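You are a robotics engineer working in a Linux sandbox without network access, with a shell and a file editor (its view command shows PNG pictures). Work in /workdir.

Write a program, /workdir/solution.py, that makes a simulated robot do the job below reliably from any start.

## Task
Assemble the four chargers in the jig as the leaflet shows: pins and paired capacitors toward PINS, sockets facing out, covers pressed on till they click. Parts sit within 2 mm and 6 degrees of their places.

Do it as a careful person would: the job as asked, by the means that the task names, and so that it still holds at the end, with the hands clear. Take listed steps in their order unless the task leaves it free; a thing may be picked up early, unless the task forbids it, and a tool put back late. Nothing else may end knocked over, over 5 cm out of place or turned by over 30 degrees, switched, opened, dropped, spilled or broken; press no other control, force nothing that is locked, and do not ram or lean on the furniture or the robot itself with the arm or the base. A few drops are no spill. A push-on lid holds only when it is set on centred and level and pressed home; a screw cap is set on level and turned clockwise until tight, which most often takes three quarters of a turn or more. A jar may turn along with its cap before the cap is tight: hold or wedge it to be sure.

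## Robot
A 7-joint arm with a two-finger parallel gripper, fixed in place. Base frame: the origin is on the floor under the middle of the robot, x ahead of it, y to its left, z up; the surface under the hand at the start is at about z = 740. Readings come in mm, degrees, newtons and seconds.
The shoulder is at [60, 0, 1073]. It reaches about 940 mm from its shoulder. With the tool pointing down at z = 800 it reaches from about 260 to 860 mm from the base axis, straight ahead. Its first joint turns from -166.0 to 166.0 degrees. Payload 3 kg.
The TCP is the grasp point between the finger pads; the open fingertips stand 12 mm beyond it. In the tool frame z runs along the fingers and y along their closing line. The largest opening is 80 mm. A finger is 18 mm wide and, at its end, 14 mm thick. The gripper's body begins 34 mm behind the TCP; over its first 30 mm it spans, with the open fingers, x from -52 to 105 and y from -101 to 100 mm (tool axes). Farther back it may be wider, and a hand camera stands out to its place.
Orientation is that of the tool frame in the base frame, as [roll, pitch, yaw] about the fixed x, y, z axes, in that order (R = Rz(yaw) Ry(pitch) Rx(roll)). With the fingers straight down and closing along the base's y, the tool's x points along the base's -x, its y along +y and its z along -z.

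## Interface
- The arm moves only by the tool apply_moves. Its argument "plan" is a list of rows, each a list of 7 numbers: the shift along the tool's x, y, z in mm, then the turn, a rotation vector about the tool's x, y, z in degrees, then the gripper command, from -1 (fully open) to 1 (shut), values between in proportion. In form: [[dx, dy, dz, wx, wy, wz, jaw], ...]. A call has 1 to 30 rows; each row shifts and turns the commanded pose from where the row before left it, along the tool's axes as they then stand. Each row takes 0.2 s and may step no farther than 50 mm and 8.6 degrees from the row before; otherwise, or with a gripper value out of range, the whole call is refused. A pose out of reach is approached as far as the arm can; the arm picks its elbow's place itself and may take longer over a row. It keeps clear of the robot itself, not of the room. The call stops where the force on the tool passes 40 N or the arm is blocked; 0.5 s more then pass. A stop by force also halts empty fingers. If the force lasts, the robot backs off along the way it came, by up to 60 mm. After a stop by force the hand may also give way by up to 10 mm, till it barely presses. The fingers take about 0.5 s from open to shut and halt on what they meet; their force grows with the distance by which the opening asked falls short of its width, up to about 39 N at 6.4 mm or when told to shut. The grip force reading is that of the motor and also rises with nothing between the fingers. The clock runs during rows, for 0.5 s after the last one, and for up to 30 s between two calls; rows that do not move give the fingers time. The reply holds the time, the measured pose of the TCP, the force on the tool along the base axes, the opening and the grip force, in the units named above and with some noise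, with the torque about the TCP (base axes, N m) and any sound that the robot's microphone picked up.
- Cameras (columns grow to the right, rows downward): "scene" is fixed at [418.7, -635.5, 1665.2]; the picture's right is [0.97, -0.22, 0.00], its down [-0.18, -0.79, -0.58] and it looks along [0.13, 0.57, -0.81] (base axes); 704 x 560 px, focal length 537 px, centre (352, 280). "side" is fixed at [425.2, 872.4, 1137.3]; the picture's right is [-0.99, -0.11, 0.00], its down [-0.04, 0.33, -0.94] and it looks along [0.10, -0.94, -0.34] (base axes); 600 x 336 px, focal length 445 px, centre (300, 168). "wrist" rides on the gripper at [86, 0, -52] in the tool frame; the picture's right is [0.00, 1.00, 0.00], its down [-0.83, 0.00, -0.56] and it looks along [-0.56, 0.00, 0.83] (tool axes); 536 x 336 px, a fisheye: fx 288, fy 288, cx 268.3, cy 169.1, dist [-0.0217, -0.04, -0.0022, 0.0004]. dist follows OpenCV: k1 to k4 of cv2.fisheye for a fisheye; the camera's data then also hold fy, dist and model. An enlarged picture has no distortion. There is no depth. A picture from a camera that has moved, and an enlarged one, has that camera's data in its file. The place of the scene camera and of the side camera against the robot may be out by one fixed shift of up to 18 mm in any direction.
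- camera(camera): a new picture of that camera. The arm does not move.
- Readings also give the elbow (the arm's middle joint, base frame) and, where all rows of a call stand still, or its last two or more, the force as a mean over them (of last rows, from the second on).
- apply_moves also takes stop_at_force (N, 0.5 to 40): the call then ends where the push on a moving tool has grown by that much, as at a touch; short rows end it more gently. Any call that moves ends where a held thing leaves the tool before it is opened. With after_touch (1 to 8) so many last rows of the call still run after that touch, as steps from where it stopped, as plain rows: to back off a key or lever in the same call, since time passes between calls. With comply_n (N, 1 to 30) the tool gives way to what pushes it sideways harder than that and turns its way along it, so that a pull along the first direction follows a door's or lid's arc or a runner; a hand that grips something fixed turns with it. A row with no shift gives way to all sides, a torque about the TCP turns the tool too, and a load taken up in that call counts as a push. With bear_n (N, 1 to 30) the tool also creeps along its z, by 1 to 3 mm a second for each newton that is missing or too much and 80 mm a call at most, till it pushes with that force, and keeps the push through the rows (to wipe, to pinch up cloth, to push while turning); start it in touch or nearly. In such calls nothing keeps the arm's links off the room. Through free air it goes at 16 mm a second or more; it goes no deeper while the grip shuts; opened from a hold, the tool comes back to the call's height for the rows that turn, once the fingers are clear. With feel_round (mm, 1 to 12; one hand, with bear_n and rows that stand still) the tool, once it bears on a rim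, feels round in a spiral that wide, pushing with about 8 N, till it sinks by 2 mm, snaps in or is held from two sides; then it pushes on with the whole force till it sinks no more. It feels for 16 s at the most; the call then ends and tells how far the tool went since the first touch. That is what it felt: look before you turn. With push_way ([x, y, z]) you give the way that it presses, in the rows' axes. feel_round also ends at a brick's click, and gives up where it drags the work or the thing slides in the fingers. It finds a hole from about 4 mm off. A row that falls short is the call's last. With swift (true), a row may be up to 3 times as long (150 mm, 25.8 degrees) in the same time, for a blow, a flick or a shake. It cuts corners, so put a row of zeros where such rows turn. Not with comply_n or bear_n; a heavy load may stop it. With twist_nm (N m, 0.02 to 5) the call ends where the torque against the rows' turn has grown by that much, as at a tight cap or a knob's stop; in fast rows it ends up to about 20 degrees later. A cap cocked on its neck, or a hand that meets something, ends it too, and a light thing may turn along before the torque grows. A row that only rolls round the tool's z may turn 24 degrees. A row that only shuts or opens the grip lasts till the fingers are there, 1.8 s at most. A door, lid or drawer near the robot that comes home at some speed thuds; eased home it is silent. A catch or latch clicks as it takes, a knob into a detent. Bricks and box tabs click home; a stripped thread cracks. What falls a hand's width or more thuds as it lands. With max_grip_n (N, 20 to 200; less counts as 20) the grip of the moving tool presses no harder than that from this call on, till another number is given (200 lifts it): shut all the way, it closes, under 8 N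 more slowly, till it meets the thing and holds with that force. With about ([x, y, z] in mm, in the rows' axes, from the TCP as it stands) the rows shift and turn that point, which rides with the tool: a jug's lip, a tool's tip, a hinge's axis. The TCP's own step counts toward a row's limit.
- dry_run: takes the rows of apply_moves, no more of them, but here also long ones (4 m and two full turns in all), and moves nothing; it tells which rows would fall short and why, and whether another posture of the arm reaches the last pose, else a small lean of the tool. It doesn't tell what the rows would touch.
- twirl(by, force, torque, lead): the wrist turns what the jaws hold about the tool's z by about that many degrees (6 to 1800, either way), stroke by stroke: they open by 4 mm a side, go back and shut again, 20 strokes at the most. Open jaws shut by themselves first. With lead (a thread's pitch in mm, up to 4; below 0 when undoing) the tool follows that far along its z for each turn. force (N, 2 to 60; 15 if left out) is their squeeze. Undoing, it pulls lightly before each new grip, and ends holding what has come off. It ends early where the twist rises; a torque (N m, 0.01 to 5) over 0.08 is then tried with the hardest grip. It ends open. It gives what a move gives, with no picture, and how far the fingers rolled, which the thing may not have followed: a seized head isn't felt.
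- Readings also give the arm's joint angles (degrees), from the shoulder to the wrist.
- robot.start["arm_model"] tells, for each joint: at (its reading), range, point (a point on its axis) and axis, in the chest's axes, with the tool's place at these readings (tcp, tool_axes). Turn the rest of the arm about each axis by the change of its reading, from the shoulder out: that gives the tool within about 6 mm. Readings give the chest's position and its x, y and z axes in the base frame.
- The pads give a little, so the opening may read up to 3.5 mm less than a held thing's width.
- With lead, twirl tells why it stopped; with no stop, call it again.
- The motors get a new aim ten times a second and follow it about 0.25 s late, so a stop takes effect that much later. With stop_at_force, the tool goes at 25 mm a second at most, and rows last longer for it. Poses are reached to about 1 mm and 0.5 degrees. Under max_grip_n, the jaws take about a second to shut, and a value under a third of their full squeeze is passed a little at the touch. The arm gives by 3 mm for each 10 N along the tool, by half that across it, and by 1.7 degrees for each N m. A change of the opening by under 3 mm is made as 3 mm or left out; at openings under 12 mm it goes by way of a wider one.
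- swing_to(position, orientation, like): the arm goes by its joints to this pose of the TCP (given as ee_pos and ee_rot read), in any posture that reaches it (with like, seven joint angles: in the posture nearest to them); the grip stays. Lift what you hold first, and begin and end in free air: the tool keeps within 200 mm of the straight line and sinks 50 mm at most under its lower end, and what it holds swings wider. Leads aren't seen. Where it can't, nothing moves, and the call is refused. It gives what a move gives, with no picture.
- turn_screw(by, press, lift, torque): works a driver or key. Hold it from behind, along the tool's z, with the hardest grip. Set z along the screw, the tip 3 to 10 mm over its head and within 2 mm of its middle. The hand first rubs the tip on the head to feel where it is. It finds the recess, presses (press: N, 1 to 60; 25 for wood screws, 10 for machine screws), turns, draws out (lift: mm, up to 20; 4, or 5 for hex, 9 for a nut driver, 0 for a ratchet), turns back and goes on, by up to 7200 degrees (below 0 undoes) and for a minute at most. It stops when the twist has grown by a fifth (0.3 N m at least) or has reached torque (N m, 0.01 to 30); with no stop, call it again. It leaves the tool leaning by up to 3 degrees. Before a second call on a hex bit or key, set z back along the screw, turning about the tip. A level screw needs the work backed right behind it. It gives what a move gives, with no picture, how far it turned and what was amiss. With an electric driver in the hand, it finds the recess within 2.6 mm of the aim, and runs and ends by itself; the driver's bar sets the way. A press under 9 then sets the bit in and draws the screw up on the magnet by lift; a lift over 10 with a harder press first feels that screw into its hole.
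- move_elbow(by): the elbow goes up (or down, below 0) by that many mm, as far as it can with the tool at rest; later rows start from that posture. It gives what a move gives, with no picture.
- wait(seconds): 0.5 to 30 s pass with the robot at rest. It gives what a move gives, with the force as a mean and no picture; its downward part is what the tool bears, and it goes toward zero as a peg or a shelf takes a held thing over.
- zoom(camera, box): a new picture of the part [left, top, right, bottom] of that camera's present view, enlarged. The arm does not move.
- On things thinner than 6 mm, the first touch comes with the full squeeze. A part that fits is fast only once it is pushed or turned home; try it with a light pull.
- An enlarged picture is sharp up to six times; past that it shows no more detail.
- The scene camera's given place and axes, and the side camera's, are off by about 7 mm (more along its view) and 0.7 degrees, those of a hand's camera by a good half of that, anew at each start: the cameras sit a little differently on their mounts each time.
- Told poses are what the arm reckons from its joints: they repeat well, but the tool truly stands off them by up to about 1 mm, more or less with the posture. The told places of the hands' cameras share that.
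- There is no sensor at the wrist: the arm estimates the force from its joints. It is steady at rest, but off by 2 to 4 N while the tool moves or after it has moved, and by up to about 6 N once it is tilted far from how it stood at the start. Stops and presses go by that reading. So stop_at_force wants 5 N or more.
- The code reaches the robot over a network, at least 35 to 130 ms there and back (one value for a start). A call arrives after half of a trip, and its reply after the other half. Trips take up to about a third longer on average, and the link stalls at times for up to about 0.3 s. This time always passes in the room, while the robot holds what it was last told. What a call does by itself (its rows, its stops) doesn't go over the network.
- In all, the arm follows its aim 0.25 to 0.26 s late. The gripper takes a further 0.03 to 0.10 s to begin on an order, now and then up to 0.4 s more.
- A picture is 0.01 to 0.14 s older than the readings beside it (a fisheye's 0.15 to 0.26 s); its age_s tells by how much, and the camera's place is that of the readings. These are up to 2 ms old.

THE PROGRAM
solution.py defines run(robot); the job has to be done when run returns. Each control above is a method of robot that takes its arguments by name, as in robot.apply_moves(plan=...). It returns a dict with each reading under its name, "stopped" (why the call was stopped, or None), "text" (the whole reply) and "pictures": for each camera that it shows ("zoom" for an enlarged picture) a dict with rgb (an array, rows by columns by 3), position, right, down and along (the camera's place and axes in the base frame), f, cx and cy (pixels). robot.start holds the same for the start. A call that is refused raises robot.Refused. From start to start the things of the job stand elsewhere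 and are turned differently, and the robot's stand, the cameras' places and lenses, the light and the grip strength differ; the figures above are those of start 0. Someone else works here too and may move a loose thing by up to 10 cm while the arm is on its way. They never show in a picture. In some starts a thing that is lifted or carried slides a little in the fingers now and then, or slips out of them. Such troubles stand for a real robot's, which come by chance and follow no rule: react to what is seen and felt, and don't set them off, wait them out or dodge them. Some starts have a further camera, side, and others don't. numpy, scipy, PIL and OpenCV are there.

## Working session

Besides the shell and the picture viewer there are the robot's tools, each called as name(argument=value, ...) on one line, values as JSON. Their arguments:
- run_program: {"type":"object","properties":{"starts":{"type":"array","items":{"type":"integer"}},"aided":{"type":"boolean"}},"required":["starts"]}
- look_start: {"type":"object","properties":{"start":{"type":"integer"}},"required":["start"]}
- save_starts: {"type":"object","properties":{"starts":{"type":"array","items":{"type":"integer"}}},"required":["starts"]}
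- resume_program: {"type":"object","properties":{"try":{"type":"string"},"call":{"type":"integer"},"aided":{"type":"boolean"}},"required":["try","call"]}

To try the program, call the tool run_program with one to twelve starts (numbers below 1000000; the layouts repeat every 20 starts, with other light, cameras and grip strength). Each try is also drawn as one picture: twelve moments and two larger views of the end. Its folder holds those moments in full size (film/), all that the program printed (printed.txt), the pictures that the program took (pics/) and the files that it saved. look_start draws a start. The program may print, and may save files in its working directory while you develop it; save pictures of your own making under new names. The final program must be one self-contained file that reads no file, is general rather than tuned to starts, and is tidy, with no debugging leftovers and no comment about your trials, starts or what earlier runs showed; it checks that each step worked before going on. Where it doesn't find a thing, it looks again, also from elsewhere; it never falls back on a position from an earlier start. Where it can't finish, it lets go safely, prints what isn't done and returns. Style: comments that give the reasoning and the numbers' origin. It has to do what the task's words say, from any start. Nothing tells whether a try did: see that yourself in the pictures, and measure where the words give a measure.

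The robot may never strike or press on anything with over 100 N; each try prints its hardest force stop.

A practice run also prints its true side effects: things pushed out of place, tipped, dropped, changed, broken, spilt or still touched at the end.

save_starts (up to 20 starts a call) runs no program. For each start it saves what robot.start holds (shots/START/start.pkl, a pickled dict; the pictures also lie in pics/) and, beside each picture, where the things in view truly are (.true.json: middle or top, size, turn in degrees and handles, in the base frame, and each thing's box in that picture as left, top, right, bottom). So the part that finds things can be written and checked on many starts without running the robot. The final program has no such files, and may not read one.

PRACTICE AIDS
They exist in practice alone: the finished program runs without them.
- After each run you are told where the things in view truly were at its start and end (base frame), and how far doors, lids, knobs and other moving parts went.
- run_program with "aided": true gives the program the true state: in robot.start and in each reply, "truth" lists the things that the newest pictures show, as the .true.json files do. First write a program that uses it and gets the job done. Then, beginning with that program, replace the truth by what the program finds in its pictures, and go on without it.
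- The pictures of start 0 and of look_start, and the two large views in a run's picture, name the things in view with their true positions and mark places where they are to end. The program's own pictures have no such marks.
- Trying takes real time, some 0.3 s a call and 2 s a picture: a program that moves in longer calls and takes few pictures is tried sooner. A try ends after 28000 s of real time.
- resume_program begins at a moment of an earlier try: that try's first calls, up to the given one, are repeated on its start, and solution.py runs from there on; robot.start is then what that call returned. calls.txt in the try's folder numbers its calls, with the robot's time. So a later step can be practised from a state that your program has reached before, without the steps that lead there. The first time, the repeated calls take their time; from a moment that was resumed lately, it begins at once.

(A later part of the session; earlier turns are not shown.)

```bash
cd /workdir/dev; cat p7_plan.py p8_hunt.py
```

```text
# ---------------------------------------------------------------------------
# Room to move in, and grasps. Choices are weighed by prices; from 100 on a choice is out.
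# ---------------------------------------------------------------------------

class Ground:
    """The heights of everything on the table, for telling how much room there is round a point."""

    LEVELS = np.array([0.5, 4, 7, 10.5, 13, 15, 17, 19.5, 22, 24.5, 28, 32, 35, 40, 45, 50, 55, 60, 70, 80, 95,
                       110, 124, 150, 180, 220])

    def __init__(self, sheet, bodies, fixtures=0):
        self.sheet = sheet
        self.table = sheet.frame[2, 3]
        solids = [carry(frame, corners) for shape, frame in bodies for corners in shape.corners]
        heights = sheet.blank()
        for corners in sorted(solids, key=lambda c: c[:, 2].max()):
            paint(heights, [sheet.cells(corners)], corners[:, 2].max() - self.table)
        self.heights = heights = np.maximum(heights, fixtures)

        def distance(inside):
            return cv2.distanceTransform(inside.astype(np.uint8), cv2.DIST_L2, 5).clip(0, 200) * sheet.cell

        self.gaps = np.array([distance(heights <= level) - distance(heights > level) for level in self.LEVELS])

    def gap(self, points):
        """How far each point is, sideways, from anything that stands higher; below 0 inside it."""
        layer = np.searchsorted(self.LEVELS, points[..., 2] - self.table, "right") - 1
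        cells = self.sheet.cells(points)
        gaps = ndimage.map_coordinates(self.gaps, [layer, cells[..., 1], cells[..., 0]], order=1, mode="nearest")
        return np.where(layer < 0, -30, gaps)

    def crowding(self, tool, opening, shifts=np.zeros(3)):
        """A price for too little room, at this pose or for each shift of it along its own axes.

        The fingers feel their way, so 3 mm are enough round them; the rest of the hand wants 8 mm
        round it and 6 under it.
        """
        shifts = shifts[..., None, :]
        fingers_gap = self.gap(carry(tool, finger_points(opening) + shifts)).min(-1)
        hand_gap = self.gap(carry(raised(tool, -6), HAND + shifts)).min(-1)
        return np.interp(fingers_gap, (-6, 0, 1, 3), (100, 25, 8, 0)) + np.interp(hand_gap, (-3, 0, 8), (100, 25, 0))


def awkward(arm, ground, tool):
    """The arm's strain, and a price for its wrist, which is 120 mm thick, coming down on things."""
    return arm.strain(tool) + np.interp(ground.gap(arm.wrist(tool)[None] - 65 * UP)[0], (30, 70), (100, 0))


Grasp = collections.namedtuple("Grasp", "price tool opening width")

RESTING = 12.0      # the price of setting a part down once more to take it anew
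SPARES = (7, 3.5)   # room between each open finger and the part: ample, or where space is short


def handle_grasp(handle, side, pitch):
    """The tool on a handle, in the part's frame: the pads' lowest corner over its middle."""
    tool = hand_pose((0, 0, 0), side, pitch)
    corner = carry(tool, (-9 * pitch / 25, 0, FINGERTIP))
    lowest = carry(tool, FINGERS)[:, 2].min()
    return pose((handle.x - corner[0], handle.y - corner[1], handle.tips - lowest)) @ tool


def pinches(part, tool):
    """Where the pads would hold a part firmly, for a tool that is shifted from this pose at its middle.

    Gives the shifts along the tool's axes, the widths held, and prices.
    """
    cell, kind = 1.5, part.kind
    frame = inv(tool) @ part.frame
    surface, clutter = carry(frame, kind.skin), carry(frame, kind.clutter)
    low, high = surface.min(0), surface.max(0)
    # A pad covers x from -9 to 9 and z from -9 to 12. A window of 15 x 17 cells is 1.5 mm larger all
    # round, and its core as much smaller: what the pad may meet, and what it is sure to meet.
    corner = low[::2] - (12, 22)
    size = ((high - low)[::2] / cell).astype(int) + 32
    # The fingertips go from 3 mm into the part on, but stop before it meets the hand, 46 mm behind them.
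    i, k = np.mgrid[0:size[0] - 28:2, 1:min(size[1] - 28, 26)].reshape(2, -1)

    def windows(points, side):
        relief = np.full(size, -99, np.float32)
        np.maximum.at(relief, tuple(((points[:, ::2] - corner) / cell).round().astype(int).T), side * points[:, 1])
        return sliding_window_view(relief, (15, 17))[i, k]

    def span(touching):
        return touching.argmax(1), touching.shape[1] - 1 - touching[:, ::-1].argmax(1)

    faces, spans, price = [], [], 0
    for side in (1, -1):
        around = windows(surface, side)
        core = around[:, 2:-2, 2:-2]
        face = core.max((1, 2))
        touch = core > face[:, None, None] - 1          # the pads give by 1 mm and more
        # A part that rises on beyond the core would meet the pad's edge with a slope, and be squeezed out.
        rise = np.maximum(around, windows(clutter, side)).max((1, 2)) - face
        price = (price + np.interp(rise, (0.3, 1.2, 2), (0, 3, 100))
                 + np.interp(touch.sum((1, 2)) * cell ** 2, (8, 15, 40, 80), (100, 6, 1.5, 0)))
        faces.append(face)
        spans.append(np.array([span(touch.any(2)), span(touch.any(1))]))
    width = faces[0] + faces[1]
    # Contacts that do not face each other turn the part, unless friction holds it: safe to 20 degrees.
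    offset = np.maximum(0, np.maximum(spans[0][:, 0] - spans[1][:, 1], spans[1][:, 0] - spans[0][:, 1]))
    skew = np.degrees(np.arctan2(np.hypot(*offset) * cell, width))
    shifts = np.column_stack([corner[0] + (i + 7) * cell, (faces[0] - faces[1]) / 2, corner[1] + (k + 7) * cell])
    lever = np.linalg.norm(((shifts + (0, 0, 6)) @ tool[:3, :3].T)[:, :2], axis=1)
    price += np.interp(skew, (0, 10, 20, 30), (0, 3, 12, 100)) + lever / 10
    good = (price < 40) & (width > 7) & (width < 70)
    return shifts[good], width[good], price[good]


# How the hand can lean to set a part down: at -20 degrees of pitch its camera nears the table.
LEANS = [(pitch, roll) for pitch in range(-20, 45, 4) for roll in (0, -5, 5, -10, 10)]
LEAN_UPS = np.array([hand_pose((0, 0, 0), 0, *lean)[2, :3] for lean in LEANS])


def layings(kind, frame, width, shifts=np.zeros(3)):
    """Prices of setting a part down, by each of LEANS and each of its rests.

    frame is its pose in the tool's; with shifts of the tool there is a table for each. A block that
    is let go within 24 degrees of a rest falls into it, as it takes 34 to tip it over.
    """
    tilt = np.degrees(np.arccos(np.clip(LEAN_UPS @ frame[:3, :3] @ kind.rests.T, -1, 1)))
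    price = (np.interp(tilt, (0, 24, 30), (0, kind.shape.radius / 4, 100)) + 2 * RESTING * (kind.rests @ UP < 1)
             + (np.abs(LEANS) @ (0.05, 0.2))[:, None])
    # Fingertips that reach lower than the part leave it that far to fall.
    lowest = (carry(frame, np.vstack(kind.shape.corners)) @ LEAN_UPS.T).min(0)
    tips = (shifts @ LEAN_UPS.T + (FINGERS @ LEAN_UPS.T).min(0)
            - np.multiply.outer(width / 2 + 4, abs(LEAN_UPS[:, 1])))
    return price + np.interp(lowest - tips, (-1, 3, 12), (0, 3, 30))[..., None]


@functools.lru_cache(maxsize=None)
def hand_turns():
    """Orientations of the hand to try for a pinch, with their prices, cheapest first."""
    ways = itertools.product(np.arange(0, 360, 7.5), range(-24, 49, 6), (0, -6, 6, -12, 12, -18, 18, -26, 26))
    return sorted(((0.1 * abs(pitch) + 0.3 * abs(roll), hand_pose((0, 0, 0), heading, pitch, roll))
                   for heading, pitch, roll in ways), key=lambda way: way[0])


def plan_grasp(arm, ground, part, extra, limit=100):
    """The cheapest grasp under the limit, or None; extra(tool) adds to the price.

    The part's handle comes first. Where the hand has no room or reach for that, or the part does not
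    stand upright, any firm pinch will do from which it can be set down in a better way.
    """
    kind, handle = part.kind, part.kind.handle
    best = Grasp(limit, None, 0, 0)
    for side, pitch, spare in itertools.product((0, 180), range(-12, 13, 4), SPARES):
        # Pitch leaves the pads flat on the part, but lifts one corner; 4.5 mm must stay in their grip.
        if handle.top - handle.tips >= 4.5 + abs(pitch) / 10:
            tool, opening = part.frame @ handle_grasp(handle, side, pitch), handle.width + 2 * spare
            price = (0.12 * abs(pitch) + (SPARES[0] - spare) / 2 + extra(tool) + awkward(arm, ground, tool)
                     + ground.crowding(tool, opening))
            if price < best.price:
                best = Grasp(price, tool, opening, handle.width)
    square = flat(*part.middle, math.degrees(math.atan2(-part.frame[0, 1], part.frame[1, 1])))
    inward = pose(0.7 * kind.shape.radius * unit((arm.shoulder - part.middle) * (1, 1, 0)))
    for cost, turned in hand_turns():
        if RESTING + cost >= best.price:
            break
        tool = square @ turned
        cost += RESTING + extra(tool)
        # Skip what no shift along the part could make good.
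        if (ground.gap(carry(raised(tool, 15), HAND)).min() < -kind.shape.radius
                or cost + min(arm.strain(tool), arm.strain(inward @ tool)) >= best.price):
            continue
        shifts, widths, prices = pinches(part, tool)
        prices += cost + layings(kind, inv(tool) @ part.frame, widths, shifts).min((1, 2), initial=100)
        for spare in SPARES:
            n = np.flatnonzero(prices < best.price)
            openings = np.minimum(widths[n] + 2 * spare + 2, 80)
            # The fingers come in along their own axis, so they also want room 15 mm short of the grip.
            totals = prices[n] + (SPARES[0] - spare) / 2 + np.maximum(
                *[ground.crowding(backed(tool, by), openings, shifts[n]) for by in (0, 15)])
            for m in np.argsort(totals)[:8]:
                there = tool @ pose(shifts[n[m]])
                price = totals[m] + awkward(arm, ground, there) if totals[m] < best.price else best.price
                if price < best.price:
                    best = Grasp(price, there, openings[m], widths[n[m]])
    return best if best.tool is not None else None


def lowest_point(kind, frame):
    return carry(frame, np.vstack(kind.shape.corners))[:, 2].min()


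def plan_place(arm, ground, top, held):
    """Where on the table to let go of the held part: the tool's pose, and the part's once it has settled.

    There has to be room both for this grip and for the next one.
    """
    kind, sheet = held.kind, ground.sheet
    prices = layings(kind, held.frame, arm.width)
    lean, rest = np.unravel_index(prices.argmin(), prices.shape)
    # All poses are first worked out for a place at the origin.
    tool = hand_pose((0, 0, 0), 0, *LEANS[lean])
    lying = tool @ held.frame
    tips = carry(tool, finger_points(arm.width + 12))[:, 2].min() - 1.5
    tool = pose(-carry(lying, kind.shape.middle) * (1, 1, 0) - UP * min(tips, lowest_point(kind, lying))) @ tool
    lying = pose(axes=turn(swing(lying[:3, :3] @ kind.rests[rest], UP)) @ lying[:3, :3])
    lying = pose(-carry(lying, kind.shape.middle) * (1, 1, 0) - UP * lowest_point(kind, lying)) @ lying
    if rest == 0:
        retakes = [lying @ handle_grasp(kind.handle, side, 0) for side in (0, 180)]
    else:
        # A block on its face is righted by fingers that point toward its foot at the steepest pitch.
        retakes = [hand_pose((0, 0, 18), math.degrees(math.atan2(lying[1, 2], lying[0, 2])), 44)]

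    room = np.minimum(ground.gaps[0], cv2.distanceTransform(top.astype(np.uint8), cv2.DIST_L2, 5) * sheet.cell)
    spots = []
    for row, column in itertools.product(range(0, room.shape[0], 8), range(0, room.shape[1], 8)):
        spot = sheet.place((column, row))
        # 30 mm round the part let the fingers down; it is kept off the ends of the arm's reach.
        spots.append((np.interp(room[row, column] - kind.shape.radius, (0, 15, 30), (200, 15, 0))
                      + np.interp(norm(spot[:2] - arm.shoulder[:2]), (280, 380, 660, 760), (100, 0, 0, 100))
                      + norm(spot[:2] - arm.tool[:2, 3]) / 100, spot))
    best = (np.inf, None)
    for cost, spot in sorted(spots, key=lambda s: s[0])[:150]:
        for place in [flat(*spot, yaw) for yaw in range(0, 360, 20) if cost < best[0]]:
            price = (cost + awkward(arm, ground, place @ tool) + ground.crowding(place @ tool, arm.width + 12)
                     + abs(arm.split(place @ tool)[5] - arm.split(arm.tool)[5]) / 100
                     + min(awkward(arm, ground, place @ r) + ground.crowding(place @ r, kind.handle.width + 14)
                           for r in retakes))
            if price < best[0]:
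                best = price, place
    return best[1] @ tool, best[1] @ lying


def plan_route(arm, ground, points, start, end):
    """Poses from over start to over end, for a hand whose outline is these points in the tool frame.

    The way is as low as 12 mm of room allows, so that a part that slips has not far to fall; after
    a bump it is higher than the bins. Near tall things or at full stretch it leads by way of places nearer the robot, where the hand can turn.
    """
    def over(frame, height):
        return raised(frame, max(0, ground.table + height - carry(frame, points)[:, 2].min()))

    def drawn_in(frame, distance, lean, height):
        numbers = arm.split(frame)
        numbers[1] = min(numbers[1], distance)
        numbers[3:5] *= lean
        return over(arm.join(numbers), height)

    best = (np.inf, None)
    ways = itertools.product((140, 200) if arm.bumped else (33, 48, 62, 90, 140, 200), (900, 720, 640, 540), (1, 0))
    for cost, height, distance, lean in sorted((h / 15 + (900 - d) / 150 + 1 - l, h, d, l) for h, d, l in ways):
        if cost >= best[0]:
            break
        route = [over(start, height), drawn_in(start, distance, lean, height),
                 drawn_in(end, distance, lean, height), over(end, height)]
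        poses = [p for a, b in zip(route, route[1:]) for p in arm.path(a, b, 15)]
        room = np.array([ground.gap(carry(raised(p, -12), points)).min() for p in poses])
        cost += np.interp(room, (-20, 0, 12), (100, 10, 0)).sum() / 3 + max(awkward(arm, ground, p) for p in poses)
        if cost < best[0]:
            best = cost, route
    return best[1]


# ---------------------------------------------------------------------------
# Searching for a part that has fallen, and may lie any way up or lean on anything
# ---------------------------------------------------------------------------

SLANTS = 8          # edges are sorted by their direction in the picture, 22.5 degrees to a class
TILE = 33.0         # the search goes by squares of this size, within which perspective hardly changes


def slant_of(dx, dy):
    return np.arctan2(dy, dx) * SLANTS / math.pi


class Strays:
    """The edges in a view that none of the bodies accounts for.

    For each slant, a coarse map tells how near each cell is to such an edge. The mean around each
    cell is taken off, so clutter as such earns nothing.
    """

    MARGIN = 30     # blank cells round the maps, more than any shift within a tile

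    def __init__(self, view, bodies, cell):
        self.view, self.cell = view, cell
        even = 16 * np.sqrt(view.soft + 4)          # evens out the steps between dark and between bright faces
        dx, dy = cv2.Sobel(even, -1, 1, 0), cv2.Sobel(even, -1, 0, 1)
        channel = np.hypot(dx, dy).argmax(2)[..., None]
        dx, dy = [np.take_along_axis(d, channel, 2)[..., 0] for d in (dx, dy)]
        # Sobel's kernel gives 8 times the step: edges start at 5 levels a pixel and are followed down to 3.
        edges = cv2.Canny(dx.astype(np.int16), dy.astype(np.int16), 24, 40, L2gradient=True)
        for shape, frame in bodies:
            points, along, _ = shape.samples(1.0)
            points, along = carry(frame, points), along @ frame[:3, :3].T
            for pixel in view.project(points[visible_edges(view.place, points, along, bodies, BLUE)[0]]):
                cv2.circle(edges, np.round(pixel).astype(int).tolist(), 2, 0, -1)
        shape, tool = view.hand
        paint(edges, [view.project(carry(tool, np.vstack(shape.corners)))], 0)
        slant, maps = slant_of(dy, -dx), []
        rows, columns = [np.arange(0, size - 1, cell).round().astype(int) for size in edges.shape]
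        for k in range(SLANTS):
            others = (edges == 0) | (abs(wrap(slant - k, SLANTS)) > 0.9)
            distance = cv2.distanceTransform(others.astype(np.uint8), cv2.DIST_L2, 3)[np.ix_(rows, columns)]
            near = np.exp(-0.5 * np.minimum(distance / cell, 9) ** 2)
            maps.append(np.pad(near - cv2.GaussianBlur(near, (0, 0), 5), self.MARGIN))
        self.maps = np.array(maps)

    def cells(self, points):
        """Where points fall, as indices into one flattened map."""
        return np.round(self.view.project(points) / self.cell + self.MARGIN).astype(int) @ (1, self.maps.shape[2])


class Postures:
    """All the ways a kind of part may be turned, and the edges that it shows from each side."""

    def __init__(self, kind):
        shape = kind.shape
        # Steps of turn that move the part's ends by 7 mm at most.
        step = min(14, math.degrees(7 / shape.radius))
        ups = [up for up in directions(step) if kind.tumbles or up[2] > math.cos(math.radians(40))]
        spins = turn(np.outer(np.arange(0, 360 if kind.role in ("board", "pins") else 180, step), UP))
        # Half a turn about its own axis is enough for a part that looks the same from both ends.
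        self.axes = np.concatenate([turn(swing(UP, up)) @ spins for up in ups])
        points, along, _ = shape.samples(2.0)
        self.sides = directions(14)
        shown = np.array([visible_edges(shape.middle + 250 * side, points, along, [(shape, np.eye(4))], BLUE)[0]
                          for side in self.sides])
        some = np.flatnonzero(shown.any(0))
        some = some[::1 + len(some) // 220]
        self.points, self.along, self.shown = points[some], along[some], shown[:, some]
        # Each posture is placed with its middle over the origin and its lowest point level with it.
        self.places = -self.axes @ shape.middle
        self.places[:, 2] = -(self.axes[:, 2] @ np.vstack(shape.corners).T).min(1)

    def votes(self, strays, centre, shifts):
        """How well each posture's edges fall on the stray ones, at each of these shifts from centre."""
        view = strays.view
        posture, point = np.nonzero(self.shown[(unit(view.place - centre) @ self.axes @ self.sides.T).argmax(1)])
        weights = 1 / np.sqrt(np.bincount(posture)[posture])
        points, along = [np.einsum("nij,nj->ni", self.axes[posture], v[point]) for v in (self.points, self.along)]
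        points += centre + self.places[posture]
        pixels = view.project(points)
        slants = np.round(slant_of(*(view.project(points + along) - pixels).T)).astype(int) % SLANTS
        inside = view.holds(pixels)
        # Points that share a cell and a slant share a column, so all postures take one matrix product.
        used, column = np.unique((slants * strays.maps[0].size + strays.cells(points))[inside], return_inverse=True)
        steps, step = np.unique(strays.cells(centre + shifts) - strays.cells(centre), return_inverse=True)
        edges = sparse.csr_matrix((weights[inside], (posture[inside], column)), (len(self.axes), len(used)), np.float32)
        return (edges @ strays.maps.take(used[:, None] + steps, mode="clip"))[:, step]


postures = functools.lru_cache(maxsize=None)(Postures)


def could_lie(ground, kind, frame, leeway):
    """Whether a part at this pose rests on something without reaching into anything, give or take leeway."""
    points = carry(frame, kind.skin[::7])
    return (ground.gap(points + leeway * UP) < -leeway).mean() < 0.03 and ground.gap(points - leeway * UP).min() < leeway


def guess_poses(kind, strays, ground, centres):
    """The likeliest poses of a part within the tiles at these centres, no two of them alike."""
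    ways, shape, guesses = postures(kind), kind.shape, []
    across, heights = np.linspace(-TILE / 2, TILE / 2, 11), np.arange(0, 34, 3.4)
    for centre in centres:
        # The part's lowest point is on the table, or on one of the things that stand round here.
        near = ground.gap(centre + np.outer(heights - 2, UP)) < 0.7 * shape.radius + TILE / 2
        shifts = np.array(list(itertools.product(across, across, heights[near])))
        score = sum(ways.votes(s, centre, shifts) for s in strays)
        score, best = score.max(1), score.argmax(1)
        guesses += [(score[n], pose(centre + shifts[best[n]] + ways.places[n], ways.axes[n]))
                    for n in np.argsort(-score)[:150]]
    frames = []
    for _, frame in sorted(guesses, key=lambda guess: -guess[0]):
        if (len(frames) < 12
                and all(apart(frame, f) > 18 or norm(carry(frame, shape.middle) - carry(f, shape.middle)) > 6 for f in frames)
                and could_lie(ground, kind, frame, 5)):
            frames.append(frame)
    return frames


def hunt(views, kind, place, sheet, bodies):
    """The pose of a part of this kind that lies within 11 cm of the place, or None; bodies is all else."""
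    ground, shape = Ground(sheet, bodies), kind.shape
    place = np.r_[place[:2], ground.table]
    bodies = [(s, f) for s, f in bodies if norm(f[:2, 3] - place[:2]) < s.radius + 170]
    strays = [Strays(view, bodies, (1.3 + shape.radius / 50) / view.grain(place)) for view in views]

    def refined(frame, spread=(2, 2, 2, 4, 4, 4)):
        match = fit(views, shape, frame, spread, bodies, BLUE, frame @ pose(shape.middle))
        return match if could_lie(ground, kind, match.frame, 2.5) else Match(match.frame, 0.0, -np.inf)

    def better(*matches):
        return max(matches, key=lambda match: match.evidence)

    # The nine nearest tiles come first, and the ring round them only if they hold nothing convincing.
    tiles = sorted(itertools.product(range(-3, 4), repeat=2), key=norm)
    best = Match(None, 0.0, -np.inf)
    for some in (tiles[:9], tiles[9:37]):
        if best.support < 0.6:
            best = better(best, *map(refined, guess_poses(kind, strays, ground, place + TILE * np.pad(some, ((0, 0), (0, 1))))))
    if best.frame is None:
        return None
    if kind.tumbles:
        # Only its tabs and pins tell which way up a block is, so each way is tried from the same place.
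        core = pose((0, 0, 9.35))
        best = better(best, *[refined(best.frame @ core @ pose(axes=turn(180 * axis)) @ inv(core)) for axis in np.eye(3)])
    best = refined(best.frame, (0.7, 0.7, 0.7, 1.5, 1.5, 1.5))
    return right_way_round(kind, views, best.frame) if best.support > SEEN else None
```

```bash
cd /workdir/dev; cat p9_job.py zdbg.py xh.py
```

```text
# ---------------------------------------------------------------------------
# The job
# ---------------------------------------------------------------------------

TABLE = 740.0       # about; a touch on the jig tells it exactly
EMPTY = 5.0         # an opening under this holds nothing: no part is gripped by less than 7 mm


class Job:
    def __init__(self, robot):
        self.arm = Arm(robot)
        self.jig = self.survey = None
        self.surveys = 0
        self.loose = []                             # the parts that lie about
        self.nests = [[] for _ in NESTS]            # the parts in each nest, in the order they went in
        self.held = None                            # the part in the fingers; its frame is in the tool's
        self.last = None                            # the part last reached for or let go of
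        self.fresh = None                           # a part that has just been measured from several sides
        self.failed = []                            # grasps that went wrong in the present step

    @property
    def table(self):
        return self.jig[2, 3] - PLATE

    def bodies(self, but=None):
        return [(JIG, self.jig)] + [p.body for p in itertools.chain(*self.nests, self.loose) if p is not but]

    def around(self, place, but=None):
        """The bodies near enough to hide part of a thing at this place."""
        return [(shape, frame) for shape, frame in self.bodies(but) if norm(frame[:2, 3] - place[:2]) < shape.radius + 80]

    def ground(self, but=None):
        return Ground(self.survey.sheet, self.bodies(but), self.survey.fixtures)

    def missing(self):
        return [step[colour] for colour, nest in zip(COLOURS, self.nests) for step in STEPS[len(nest):]]

    # Finding one's way about

    def find_jig(self):
        arm = self.arm
        ahead = arm.bearing(arm.tool[:3, 3])
        for aside in (0, 30, -30, 60, -60):
            arm.go(arm.lookout(ahead + aside, 440, TABLE + 380, 0, 20), opening=0, rest=2)
            score, jig = spot_jig(arm.zoom(30, 160, 506, 180), TABLE + PLATE)
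            # The guides match at 0.9 where the jig is in full view; anything else stays under 0.6.
            if score < 0.6 or arm.strain(arm.viewing(jig[:3, 3], arm.bearing(jig[:3, 3]), 20, 330)) > 20:
                continue
            arm.go(arm.viewing(jig[:3, 3], arm.bearing(jig[:3, 3]), 20, 330), rest=2)
            view = arm.look(box_round(JIG, jig, 30))
            jig = fit([view], JIG, spot_jig(view, TABLE + PLATE)[1], (2, 2, 2, 1e-4, 1e-4, 1), (), BLUE).frame
            views = []
            for heading, pitch in ((180, 0), (90, 0), (0, -10), (-80, 0), (0, 25)):
                arm.go(arm.viewing(jig[:3, 3], arm.bearing(jig[:3, 3]) + heading, pitch, 200), rest=2)
                views.append(arm.look(carry(jig, rect(-70, 80, -80, 80, 0))))
            jig, _, support = calibrate(views, reconcile(views, jig), 5)
            if support > 0.6:
                jig[2, 3] = self.touch_plate(jig)
                self.jig, arm.mount, _ = calibrate(views, jig, 1e-3)
                return
        raise Trouble("the jig was not found")

    def touch_plate(self, jig):
        """The plate's height, felt with shut fingers between nests 2 and 3."""
        arm = self.arm
        on_plate = hand_pose(jig[:3, 3] + (0, 0, FINGERTIP), yaw_of(jig))
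        arm.go(raised(on_plate, 60), raised(on_plate, 20), rest=1)
        arm.go(raised(on_plate, 6), step=5, rest=1)
        # Pictures give the height to 2 mm. A tool that stays 1.5 mm behind its aim presses with 4 N.
        depth = 2
        for _ in range(6):
            if arm.move(raised(on_plate, -depth), step=1, rest=2):
                if arm.tool[2, 3] > arm.aim[2, 3] + 1.5:
                    break
                depth += 2
        height = arm.tool[2, 3] - FINGERTIP
        arm.go(raised(on_plate, 200))
        return height

    def look_round(self):
        """Finds the parts that are still to go in, from three arcs of views 300 mm over the table."""
        arm, views = self.arm, []
        # A new look is taken from other places than the last.
        ahead = arm.bearing(self.jig[:3, 3]) + (0, 6, -6)[self.surveys % 3]
        self.surveys += 1
        if self.survey:
            self.travel(arm.lookout(ahead - 51, 380, self.table + 300, 0, 20))
        for distance, heading, pitch, bearings in ((380, 0, 20, (-51, -17, 17, 51)), (620, 0, 15, (39, 13, -13, -39)),
                                                   (830, 180, 10, (-40, -20, 0, 20, 40))):
            for bearing in bearings:
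                arm.go(arm.lookout(ahead + bearing, distance, self.table + 300, heading, pitch), step=50, opening=0, rest=2)
                views += [arm.zoom(14, 140, 288, 150), arm.zoom(248, 140, 522, 150)]
        self.survey = Survey(views, self.jig, self.missing())
        self.loose = list(self.survey.parts)

    def search(self, kind, place):
        """Looks closely from five sides for a part near this place, in any posture. Gives it, or None."""
        arm, ground, views = self.arm, self.ground(), []
        spot = np.r_[place[:2], self.table + 10]
        for heading, pitch in ((-90, 0), (0, 30), (0, -5), (90, 0), (180, 0)):
            ways = [arm.viewing(spot, arm.bearing(spot) + share * heading, pitch + more, distance)
                    for share in (1, 0.7, 0.4) for distance in (220, 280) for more in (0, 20)]
            for tool in ways:
                if awkward(arm, ground, tool) + ground.crowding(raised(tool, -25), 0) < 4:
                    self.travel(tool, 0)
                    views.append(arm.look(spot + rect(-100, 100, -100, 100, 0)))
                    break
        frame = hunt(views, kind, spot, self.survey.sheet, self.bodies()) if len(views) > 1 else None
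        if frame is None:
            return None
        self.fresh = Part(kind, frame)
        self.loose.append(self.fresh)
        self.survey.explain(self.fresh)
        return self.fresh

    def travel(self, target, opening=None):
        """Lifts the hand, takes it over the target by the lowest clear way, and lowers it there."""
        arm, ground = self.arm, self.ground()
        opening = arm.opening if opening is None else opening
        points = np.vstack([HAND, finger_points(arm.width if self.held else max(opening, arm.width))])
        if self.held:
            surface = self.held.kind.skin
            points = np.vstack([points, carry(self.held.frame, surface[::len(surface) // 200])])
        lift, *rest = plan_route(arm, ground, points, arm.aim, target)
        if lift[2, 3] > arm.aim[2, 3] + 1:
            arm.go(lift, step=15)
        step = 30 if self.held else 50
        if rest[-1][2, 3] > target[2, 3] + 1 and ground.gap(carry(raised(target, -10), HAND)).min() < 15:
            # So near a bin or the leaflet, the hand comes down ready to stop at a touch.
            arm.go(*rest, step=step, opening=opening, rest=2)
            arm.go(target, step=5, rest=2, stop_at_force=12)
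        else:
            # A pose given twice is a pause, which keeps the arm from cutting that corner.
            arm.go(*rest, rest[-1], target, step=step, opening=opening, rest=2)

    # Picking up and setting down

    def inspect(self, part):
        """Takes a close look at a part on the table; tells whether it is there, and corrects its pose."""
        view = self.arm.look(box_round(*part.body, 12))
        match = fit([view], *part.body, (2.5, 2.5, 0.5, 0.01, 0.01, 3), self.around(part.middle, part), BLUE,
                    pose(part.middle))
        if match.support > SEEN:
            part.frame = right_way_round(part.kind, [view], match.frame)
        return match.support > SEEN

    def plan(self, part, keep=0.0, limit=100):
        """The best grasp; keep: the price of turning the hand from how it stands."""
        def extra(tool):
            turning = apart(self.arm.tool, tool)
            return turning / 200 + keep * min(1, turning / 5) + sum(max(0, 12 - apart(f, tool) / 3) for f in self.failed)

        return plan_grasp(self.arm, self.ground(part), part, extra, limit)

    def easiest(self, kind):
        """The part of this kind to take next: one that has just been in hand or found, or else the handiest."""
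        parts = [part for part in self.loose if part.kind is kind]
        if not parts:
            raise Trouble("no %s can be seen" % kind.name)
        for part in (self.fresh, self.last):
            if part in parts:
                return part
        grasps = [self.plan(part, limit=RESTING) for part in parts]
        return parts[np.argmin([grasp.price if grasp else RESTING for grasp in grasps])]

    def pick_up(self, part):
        arm, looked = self.arm, None
        sure, self.last, self.fresh = part is self.fresh, part, None
        for _ in range(4):
            grasp = self.plan(part, 0 if looked is None else 6)
            if grasp is None:
                raise Trouble("the %s cannot be reached" % part.kind.name)
            if looked is not None and norm((inv(looked) @ grasp.tool)[:3, 3]) < 12 and apart(looked, grasp.tool) < 10:
                break
            looked = grasp.tool
            self.failed.append(looked)
            self.travel(backed(looked, 45), grasp.opening)
            self.failed.pop()
            if sure:
                break
            if not self.inspect(part):
                raise Trouble("the %s is not where it was" % part.kind.name)
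        self.failed.append(grasp.tool)
        arm.opening = grasp.opening
        aim = arm.steer(grasp.tool, backed, (32, 22))
        if not arm.move(aim, step=5, rest=1, stop_at_force=9) and (inv(arm.tool) @ grasp.tool)[2, 3] > 2:
            raise Trouble("the fingers met something on the way to the %s" % part.kind.name)
        arm.set_opening(0)
        if not EMPTY < arm.width < grasp.opening - 3:
            raise Trouble("the fingers missed the %s" % part.kind.name)
        self.loose.remove(part)
        # Shutting centres the part between the pads and turns it square to them.
        self.held = Part(part.kind, pose((inv(arm.tool) @ grasp.tool)[:3, 3] * (1, 0, 1)) @ inv(grasp.tool) @ part.frame)
        arm.go(raised(arm.aim, 12), step=6)
        self.check_hold()
        self.failed.pop()

    def check_hold(self):
        if self.arm.width < EMPTY:
            raise Trouble("the %s slipped out of the fingers" % self.held.kind.name)

    def let_go(self, frame, spare):
        """Opens by spare and draws back, leaving the held part at about this pose."""
        arm = self.arm
        self.last, self.held = Part(self.held.kind, frame), None
        arm.set_opening(min(80, arm.width + spare))
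        arm.go(backed(arm.aim, 45), step=15, rest=2)
        return self.last

    def set_down(self):
        """Lays the held part on a bare place where it can be taken in a better way."""
        tool, lying = plan_place(self.arm, self.ground(), self.survey.top, self.held)
        self.travel(raised(tool, 30))
        self.arm.move(raised(tool, -2), step=5, rest=1, stop_at_force=7)
        self.loose.append(self.let_go(lying, 12))

    # Putting in

    def seat(self, kind, nest):
        """Where a part of this kind belongs."""
        return (self.nests[nest][0].frame if self.nests[nest] else self.jig @ flat(0, NESTS[nest], 0)) @ kind.seat

    def seated(self, part, nest):
        """Whether a part sits in its place, with 0.3 mm and 2 degrees in hand on what the task allows."""
        off = inv(self.seat(part.kind, nest)) @ part.frame
        turned = min(apart(off, flat(0, 0, 0, yaw)) for yaw in (0, 180 * part.kind.either_way))
        return norm(off[:3, 3]) < 1.7 and turned < 4

    def fit_for_seating(self):
        """Whether the part can go in as it is held: by its handle, with the fingertips over the shell's rim."""
        kind, tool = self.held.kind, inv(self.held.frame)
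        tips = carry(tool, finger_points(self.arm.width))[:, 2].min()
        lowest = {"shell": 0.5, "cover": 0.5}.get(kind.role, DEPTH - 0.7)
        # The pads give, so the opening reads up to 3.5 mm less than the width held.
        return (-4 < self.arm.width - kind.handle.width < 2.5 and tips > lowest and abs(tool[0, 3] - kind.handle.x) < 12
                and tool[2, 2] < -math.cos(math.radians(18)) and abs(tool[1, 1]) > math.cos(math.radians(5)))

    def line_up(self, nest, spread):
        """Looks at the held part over its nest, and gives the tool's pose at which the part is home.

        spread: how far the part may have slid, in the tool's axes.
        """
        arm, kind = self.arm, self.held.kind
        self.check_hold()
        view = arm.look(np.vstack([box_round(kind.shape, arm.tool @ self.held.frame, 6),
                                   box_round(kind.shape, self.seat(kind, nest), 10)]))
        match = fit([view], kind.shape, arm.tool @ self.held.frame, spread, pivot=arm.tool)
        if match.support < SEEN:
            raise Trouble("the %s does not show in the fingers" % kind.name)
        held = (kind.shape, right_way_round(kind, [view], match.frame))
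        self.held.frame = inv(arm.tool) @ held[1]
        # Jig, shell and held part are measured in the same picture, so the camera's errors cancel.
        others = self.around(held[1][:3, 3])[1:] + [held]
        jig = fit([view], JIG, self.jig, (1, 1, 0.5, 0.01, 0.01, 0.3), others, BLUE)
        error = jig.frame @ inv(self.jig) if jig.support > SEEN else np.eye(4)
        if self.nests[nest]:
            shell = self.nests[nest][0]
            others = [(shape, error @ frame) for shape, frame in self.around(shell.middle, shell)] + [held]
            match = fit([view], shell.kind.shape, error @ shell.frame, (0.5, 0.5, 0.2, 0.01, 0.01, 0.4), others)
            if match.support > SEEN:
                shell.frame = inv(error) @ match.frame
        return error @ self.seat(kind, nest) @ inv(self.held.frame)

    def put_in(self, nest):
        """Seats the held part. Tells whether it could; if not, the part has to be taken anew."""
        arm, kind = self.arm, self.held.kind
        if kind.either_way and self.held.frame[0, 0] > 0:
            self.held.frame = self.held.frame @ flat(0, 0, 0, 180)
        home = self.seat(kind, nest) @ inv(self.held.frame)
        for attempt in range(3):
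            for _ in range(3):
                self.travel(raised(home, kind.entry + 22))
                before, home = home, self.line_up(nest, (2.5, 0.6, 2.5, 0.5, 4, 1))
                if apart(before, home) < 30:
                    break
            if not self.fit_for_seating():
                return False
            arm.go(raised(home, kind.entry + 7), step=15, rest=2)
            home = self.line_up(nest, (1, 0.5, 1, 0.5, 1.5, 0.7))
            aim = arm.steer(home, raised, kind.entry + np.array((5.5, 4, 2.5, 1.2)))
            if self.lower(home, aim, feel=attempt > 0) and (kind.role != "cover" or self.press(aim)):
                return True
            arm.go(raised(arm.aim, kind.entry + 12), step=5)
        return False

    def lower(self, home, aim, feel):
        """Lowers the part into its place by small steps, and tells whether it went all the way."""
        arm, kind = self.arm, self.held.kind
        for height in (kind.entry - 2, kind.entry - 4.5, 2 if kind.role == "cover" else -1.2):
            arm.move(raised(aim, height), step=1.5, rest=1, stop_at_force=14)
            self.check_hold()
            # The arm gives by 0.4 mm a newton, so a tool that stays behind its aim rests on something.
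            if arm.tool[2, 3] - home[2, 3] > max(height, 0) + 1.6:
                if not feel:
                    return False
                arm.move(rest=2, bear_n=10, feel_round=3)
                arm.aim = arm.tool
                return arm.tool[2, 3] - home[2, 3] < (3 if kind.role == "cover" else 1.2)
        return True

    def press(self, aim):
        """Presses a cover till it clicks: that takes 22 N, or an aim 9 mm too deep; the arm stops at 40 N."""
        arm = self.arm
        arm.sounds = ""
        for depth in (10.5, 13):
            if "snap" not in arm.sounds:
                arm.move(raised(aim, -depth), step=1.5, rest=2)
        return "snap" in arm.sounds

    def release(self, nest):
        """Takes the load off, lets go, and looks whether the part sits as it should; a cover has clicked."""
        arm, kind = self.arm, self.held.kind
        arm.move(pose((*arm.aim[:2, 3], arm.tool[2, 3] - 0.3), arm.aim[:3, :3]), step=4, rest=1)
        seat = self.let_go(self.seat(kind, nest), 8).frame
        if kind.role != "cover":
            view = arm.look(box_round(kind.shape, seat, 12))
            match = fit([view], kind.shape, seat, (1, 1, 0.7, 1, 1, 1), self.around(seat[:3, 3]))
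            if match.support < SEEN or not self.seated(Part(kind, match.frame), nest):
                raise Trouble("the %s does not sit in its place" % kind.name)
        self.nests[nest].append(Part(kind, seat))
        self.last = None

    def add(self, kind, nest):
        """Fetches a part of this kind and seats it, by way of the table where the first grip will not do."""
        for _ in range(4):
            self.pick_up(self.easiest(kind))
            if self.fit_for_seating() and self.put_in(nest):
                return self.release(nest)
            self.set_down()
        raise Trouble("the %s would not go in" % kind.name)

    # When something has gone wrong

    def free_hand(self):
        """Leaves the hand empty and clear, and notes where the part that it had may be."""
        arm = self.arm
        if self.held and arm.width > EMPTY:
            arm.move(raised(arm.aim, 15), step=5, rest=1)
            return self.set_down()
        if self.held:
            # The arm runs on for a third of a second after a slip, so the part lies a little way back.
            back = (arm.came_from - arm.tool)[:3, 3]
            self.last, self.held = Part(self.held.kind, pose(unit(back) * min(30, norm(back))) @ arm.tool @ self.held.frame), None
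        elif arm.opening == 0 and arm.width > EMPTY:
            arm.set_opening(min(80, arm.width + 10))
        arm.move(raised(arm.aim, 40), step=10, rest=1)

    def recover(self, kind, nest):
        """Finds a part of this kind anew: near where it last was, then on the whole table, then on the jig."""
        self.free_hand()
        part, last, self.last = None, self.last, None
        if last:
            self.loose = [other for other in self.loose if other is not last]
            part = self.search(kind, last.middle)
        if not part:
            self.look_round()
            on_jig = carry(self.jig, [(0, y, 0) for y in (90, -90)])
            for place in [*self.survey.strays(kind)[:3], *on_jig]:
                if [other.kind for other in self.loose].count(kind) < self.missing().count(kind):
                    part = self.search(kind, place)
        if part and kind.role != "cover" and self.seated(part, nest):
            self.loose.remove(part)
            self.nests[nest].append(Part(kind, self.seat(kind, nest)))

    def persist(self, kind, nest):
        """Gets a part of this kind into the nest, with up to eight goes."""
        self.failed, self.arm.bumped = [], False
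        count = len(self.nests[nest])
        for attempt in range(8):
            try:
                if attempt:
                    self.recover(kind, nest)
                if len(self.nests[nest]) == count:
                    self.add(kind, nest)
                return
            except (Trouble, self.arm.robot.Refused) as trouble:
                print("Nest %d: %s." % (nest + 1, trouble))
        self.free_hand()

    def work(self):
        self.find_jig()
        self.look_round()
        for number, step in enumerate(STEPS):
            for nest, colour in enumerate(COLOURS):
                # A nest that lacks a part is left open.
                if len(self.nests[nest]) == number:
                    self.persist(step[colour], nest)

    def finish(self):
        """Lets go of whatever is still held, on the table if it can, and lifts the hand clear."""
        arm = self.arm
        with contextlib.suppress(Trouble, arm.robot.Refused):
            self.free_hand()
        arm.set_opening(80)
        arm.move(raised(arm.aim, 100))
        for number, (colour, nest) in enumerate(zip(COLOURS, self.nests), 1):
            lacking = ", ".join(step[colour].name for step in STEPS[len(nest):])
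            print("Nest %d: %s." % (number, "not done, it lacks " + lacking if lacking else "assembled"))


def run(robot):
    job = Job(robot)
    try:
        job.work()
    except (Trouble, robot.Refused) as trouble:
        print("Giving up: %s." % trouble)
    finally:
        job.finish()


# ---- development hooks (not part of the final program) ----
import pickle as _pk, sys as _sys, time as _time, traceback as _tb
np.set_printoptions(suppress=True,precision=2,linewidth=200)
_N=[0]; _JOB=[None]; _CALL=[0]
def f6(F): return ' '.join('%.1f'%v for v in np.r_[F[:3,3],turn_of(F)])
def _log(*a):
    print('[%d %.0f]'%(_CALL[0],_JOB[0].arm.reply['time']),*a,file=_LOG,flush=True)
_LOG=None
def _draw(view,shape,frame,others,ground):
    im=view.rgb[...,::-1].copy()
    p,a,_=shape.samples(max(.5,3*view.grain(carry(frame,shape.middle)))); p,a=carry(frame,p),a@frame[:3,:3].T
    ok=view.holds(view.project(p),4); p,a=p[ok],a[ok]
    for u,v in view.project(p[visible_edges(view.place,p,a,[(shape,frame),view.hand,*others],ground)[0]]): im[int(round(v)),int(round(u))]=(0,255,0)
    return im
def _plain(v): return dict(rgb=cv2.imencode('.png',v.rgb)[1],f=v.f,centre=v.centre,told=v.told,tool=v.hand[1],width=getattr(v,'width',0))
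_fit=fit
def fit(views,shape,frame,spread,others=(),ground=ANY,pivot=None):
    m=_fit(views,shape,frame,spread,others,ground,pivot); who=_sys._getframe(1).f_code.co_name
    if who in('inspect','line_up','release','find_jig'):
        _N[0]+=1; tag=who+('_jig' if shape is JIG else '')+('_hold' if who=='line_up' and pivot is not None else '')
        _log('   fit',_N[0],tag,'%.2f'%m.support,'|',f6(inv(frame)@m.frame))
        if shape is not JIG or m.support<.5: cv2.imwrite('f%03d_%s.jpg'%(_N[0],tag),_draw(views[0],shape,m.frame,others,ground))
        if m.support<.55 or tag in('inspect','line_up_hold') and shape.radius<30: _pk.dump(dict(view=_plain(views[0]),mount=_JOB[0].arm.mount,solids=shape.solids,frame=frame,end=m.frame,pivot=pivot,spread=spread,others=[(s.solids,f) for s,f in others],ground=ground),open('f%03d.pkl'%_N[0],'wb'))
    if who=='refined': _H[1]=m
    return m
def _wrap(cls,name,after=None,before=None):
    f=getattr(cls,name)
    def g(self,*a,**k):
        if before: before(self,*a,**k)
        r=f(self,*a,**k)
        if after: after(self,r,*a,**k)
        return r
    setattr(cls,name,g)
def _init(self,r,robot):
    global _LOG
    _JOB[0]=self; _LOG=open('log.txt','w')
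_wrap(Job,'__init__',_init)
def _note(self,reply):
    _CALL[0]+=1
    if reply.get('stopped') or 'out of reach' in reply['text'] or reply.get('heard'): _log('  !',str(reply.get('stopped'))[:50],reply.get('heard') or '','OOR' if 'out of reach' in reply['text'] else '',reply['width'],np.round(reply['ee_pos']))
_wrap(Arm,'note',before=_note)
def _moved(self,r,*t,**k):
    e=inv(self.aim)@self.tool; who=_sys._getframe(2).f_code.co_name
    if who in('lower','press','touch_plate','set_down') or norm(e[:3,3])>2 or norm(turn_of(e))>.8: _log('    mv',who,'z %.1f'%self.tool[2,3],'err',(self.tool[:3,3]-self.aim[:3,3]).round(1),'%.1f'%norm(turn_of(e)),'F',self.reply['force'],self.width)
_wrap(Arm,'move',_moved)
def _zoom(s,v,*a):
    v.width=s.width; _CALL[0]+=1
_wrap(Arm,'zoom',_zoom)
_wrap(Arm,'steer',lambda s,r,home,way,h:_log('   steered',(s.tool[:3,3]-way(home,h[-1])[:3,3]).round(2),turn_of(s.tool@inv(home)).round(2)))
_wrap(Job,'find_jig',lambda s,r:_log('jig',f6(s.jig),'mount',f6(s.arm.mount)))
def _state(s): return dict(jig=s.jig,mount=s.arm.mount,loose=[(p.kind.name,p.frame) for p in s.loose],nests=[[(p.kind.name,p.frame) for p in n] for n in s.nests])
def _sv(s,r):
    _log('survey',len(s.loose),'of',len(s.missing()),[k.name for k in (collections.Counter(s.missing())-collections.Counter(p.kind for p in s.loose)).elements()])
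    _pk.dump(dict(survey=[_plain(v) for v in s.survey.views],**_state(s)),open('survey%d.pkl'%s.surveys,'wb'))
_wrap(Job,'look_round',_sv)
_wrap(Job,'persist',before=lambda s,k,n:_log('== ',k.name,n+1))
def _lean(T):
    u=T[2,:3]; return 'pitch %.0f roll %.0f'%(math.degrees(math.atan2(u[0],-u[2])),math.degrees(math.asin(u[1])))
_G=[None]; _pg=plan_grasp
def plan_grasp(*a):
    _G[0]=_pg(*a); return _G[0]
_st=Arm.steer
def _pre(s,home,way,h):
    if way is backed:
        g=_G[0]; p=_JOB[0].last; r=inv(p.frame)@g.tool
        _log(' PINCH' if g.price>=RESTING else ' grip',p.middle.round(),'price %.0f'%g.price,'at',r[:3,3].round(),'line %.0f'%wrap(math.degrees(math.atan2(-r[0,1],r[1,1])),180),_lean(g.tool),'w %.0f'%g.width)
_wrap(Arm,'steer',before=_pre)
_wrap(Job,'pick_up',lambda s,r,p:_log('  picked w',s.arm.width))
_wrap(Job,'set_down',lambda s,r:_log(' SET DOWN',f6(s.last.frame),_lean(s.arm.tool)))
_wrap(Job,'lower',lambda s,r,home,*a,**k:_log(' lowered' if r else ' JAMMED',(s.arm.tool[:3,3]-home[:3,3]).round(1)))
_print=print
def print(*a,**k):
    if 'file' not in k and _LOG: _log('SAY',*a)
    _print(*a,**k)
_H=[0,None]; _hunt=hunt
def hunt(views,kind,place,sheet,bodies):
    _H[0]+=1; _H[1]=None; t=_time.time(); s=_JOB[0]; F=_hunt(views,kind,place,sheet,bodies)
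    _pk.dump(dict(kind=kind.name,at=pose(place),found=F,survey=[_plain(v) for v in views],**_state(s)),open('hunt%d.pkl'%_H[0],'wb'))
    _log('HUNT',_H[0],kind.name,len(views),'views',None if F is None else ('off',(carry(F,kind.shape.middle)-place).round(),'up',F[:3,2].round(2)),_H[1] and '%.2f'%_H[1].support,'%.0fs'%(_time.time()-t))
    return F

def run(robot):
    """Only the awkward parts: pinch, set down, retake."""
    job = Job(robot); job.find_jig(); job.look_round()
    order=[k for st in STEPS for k in st.values()]
    for part in sorted(job.loose,key=lambda p:order.index(p.kind)):
        job.failed=[]; job.arm.bumped=False
        if part not in job.loose or job.plan(part,limit=RESTING): continue
        _log('== ',part.kind.name); job.last=part; kind=part.kind
        for attempt in range(4):
            try:
                if attempt: job.recover(kind,0)
                for n in range(3):
                    job.pick_up(job.easiest(kind)); ok=job.fit_for_seating(); job.set_down()
                    if ok: break
                print('OK' if ok else 'BAD',kind.name); job.last=None; break
            except Trouble as t: print(t)
    job.arm.move(raised(job.arm.aim,100))
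```

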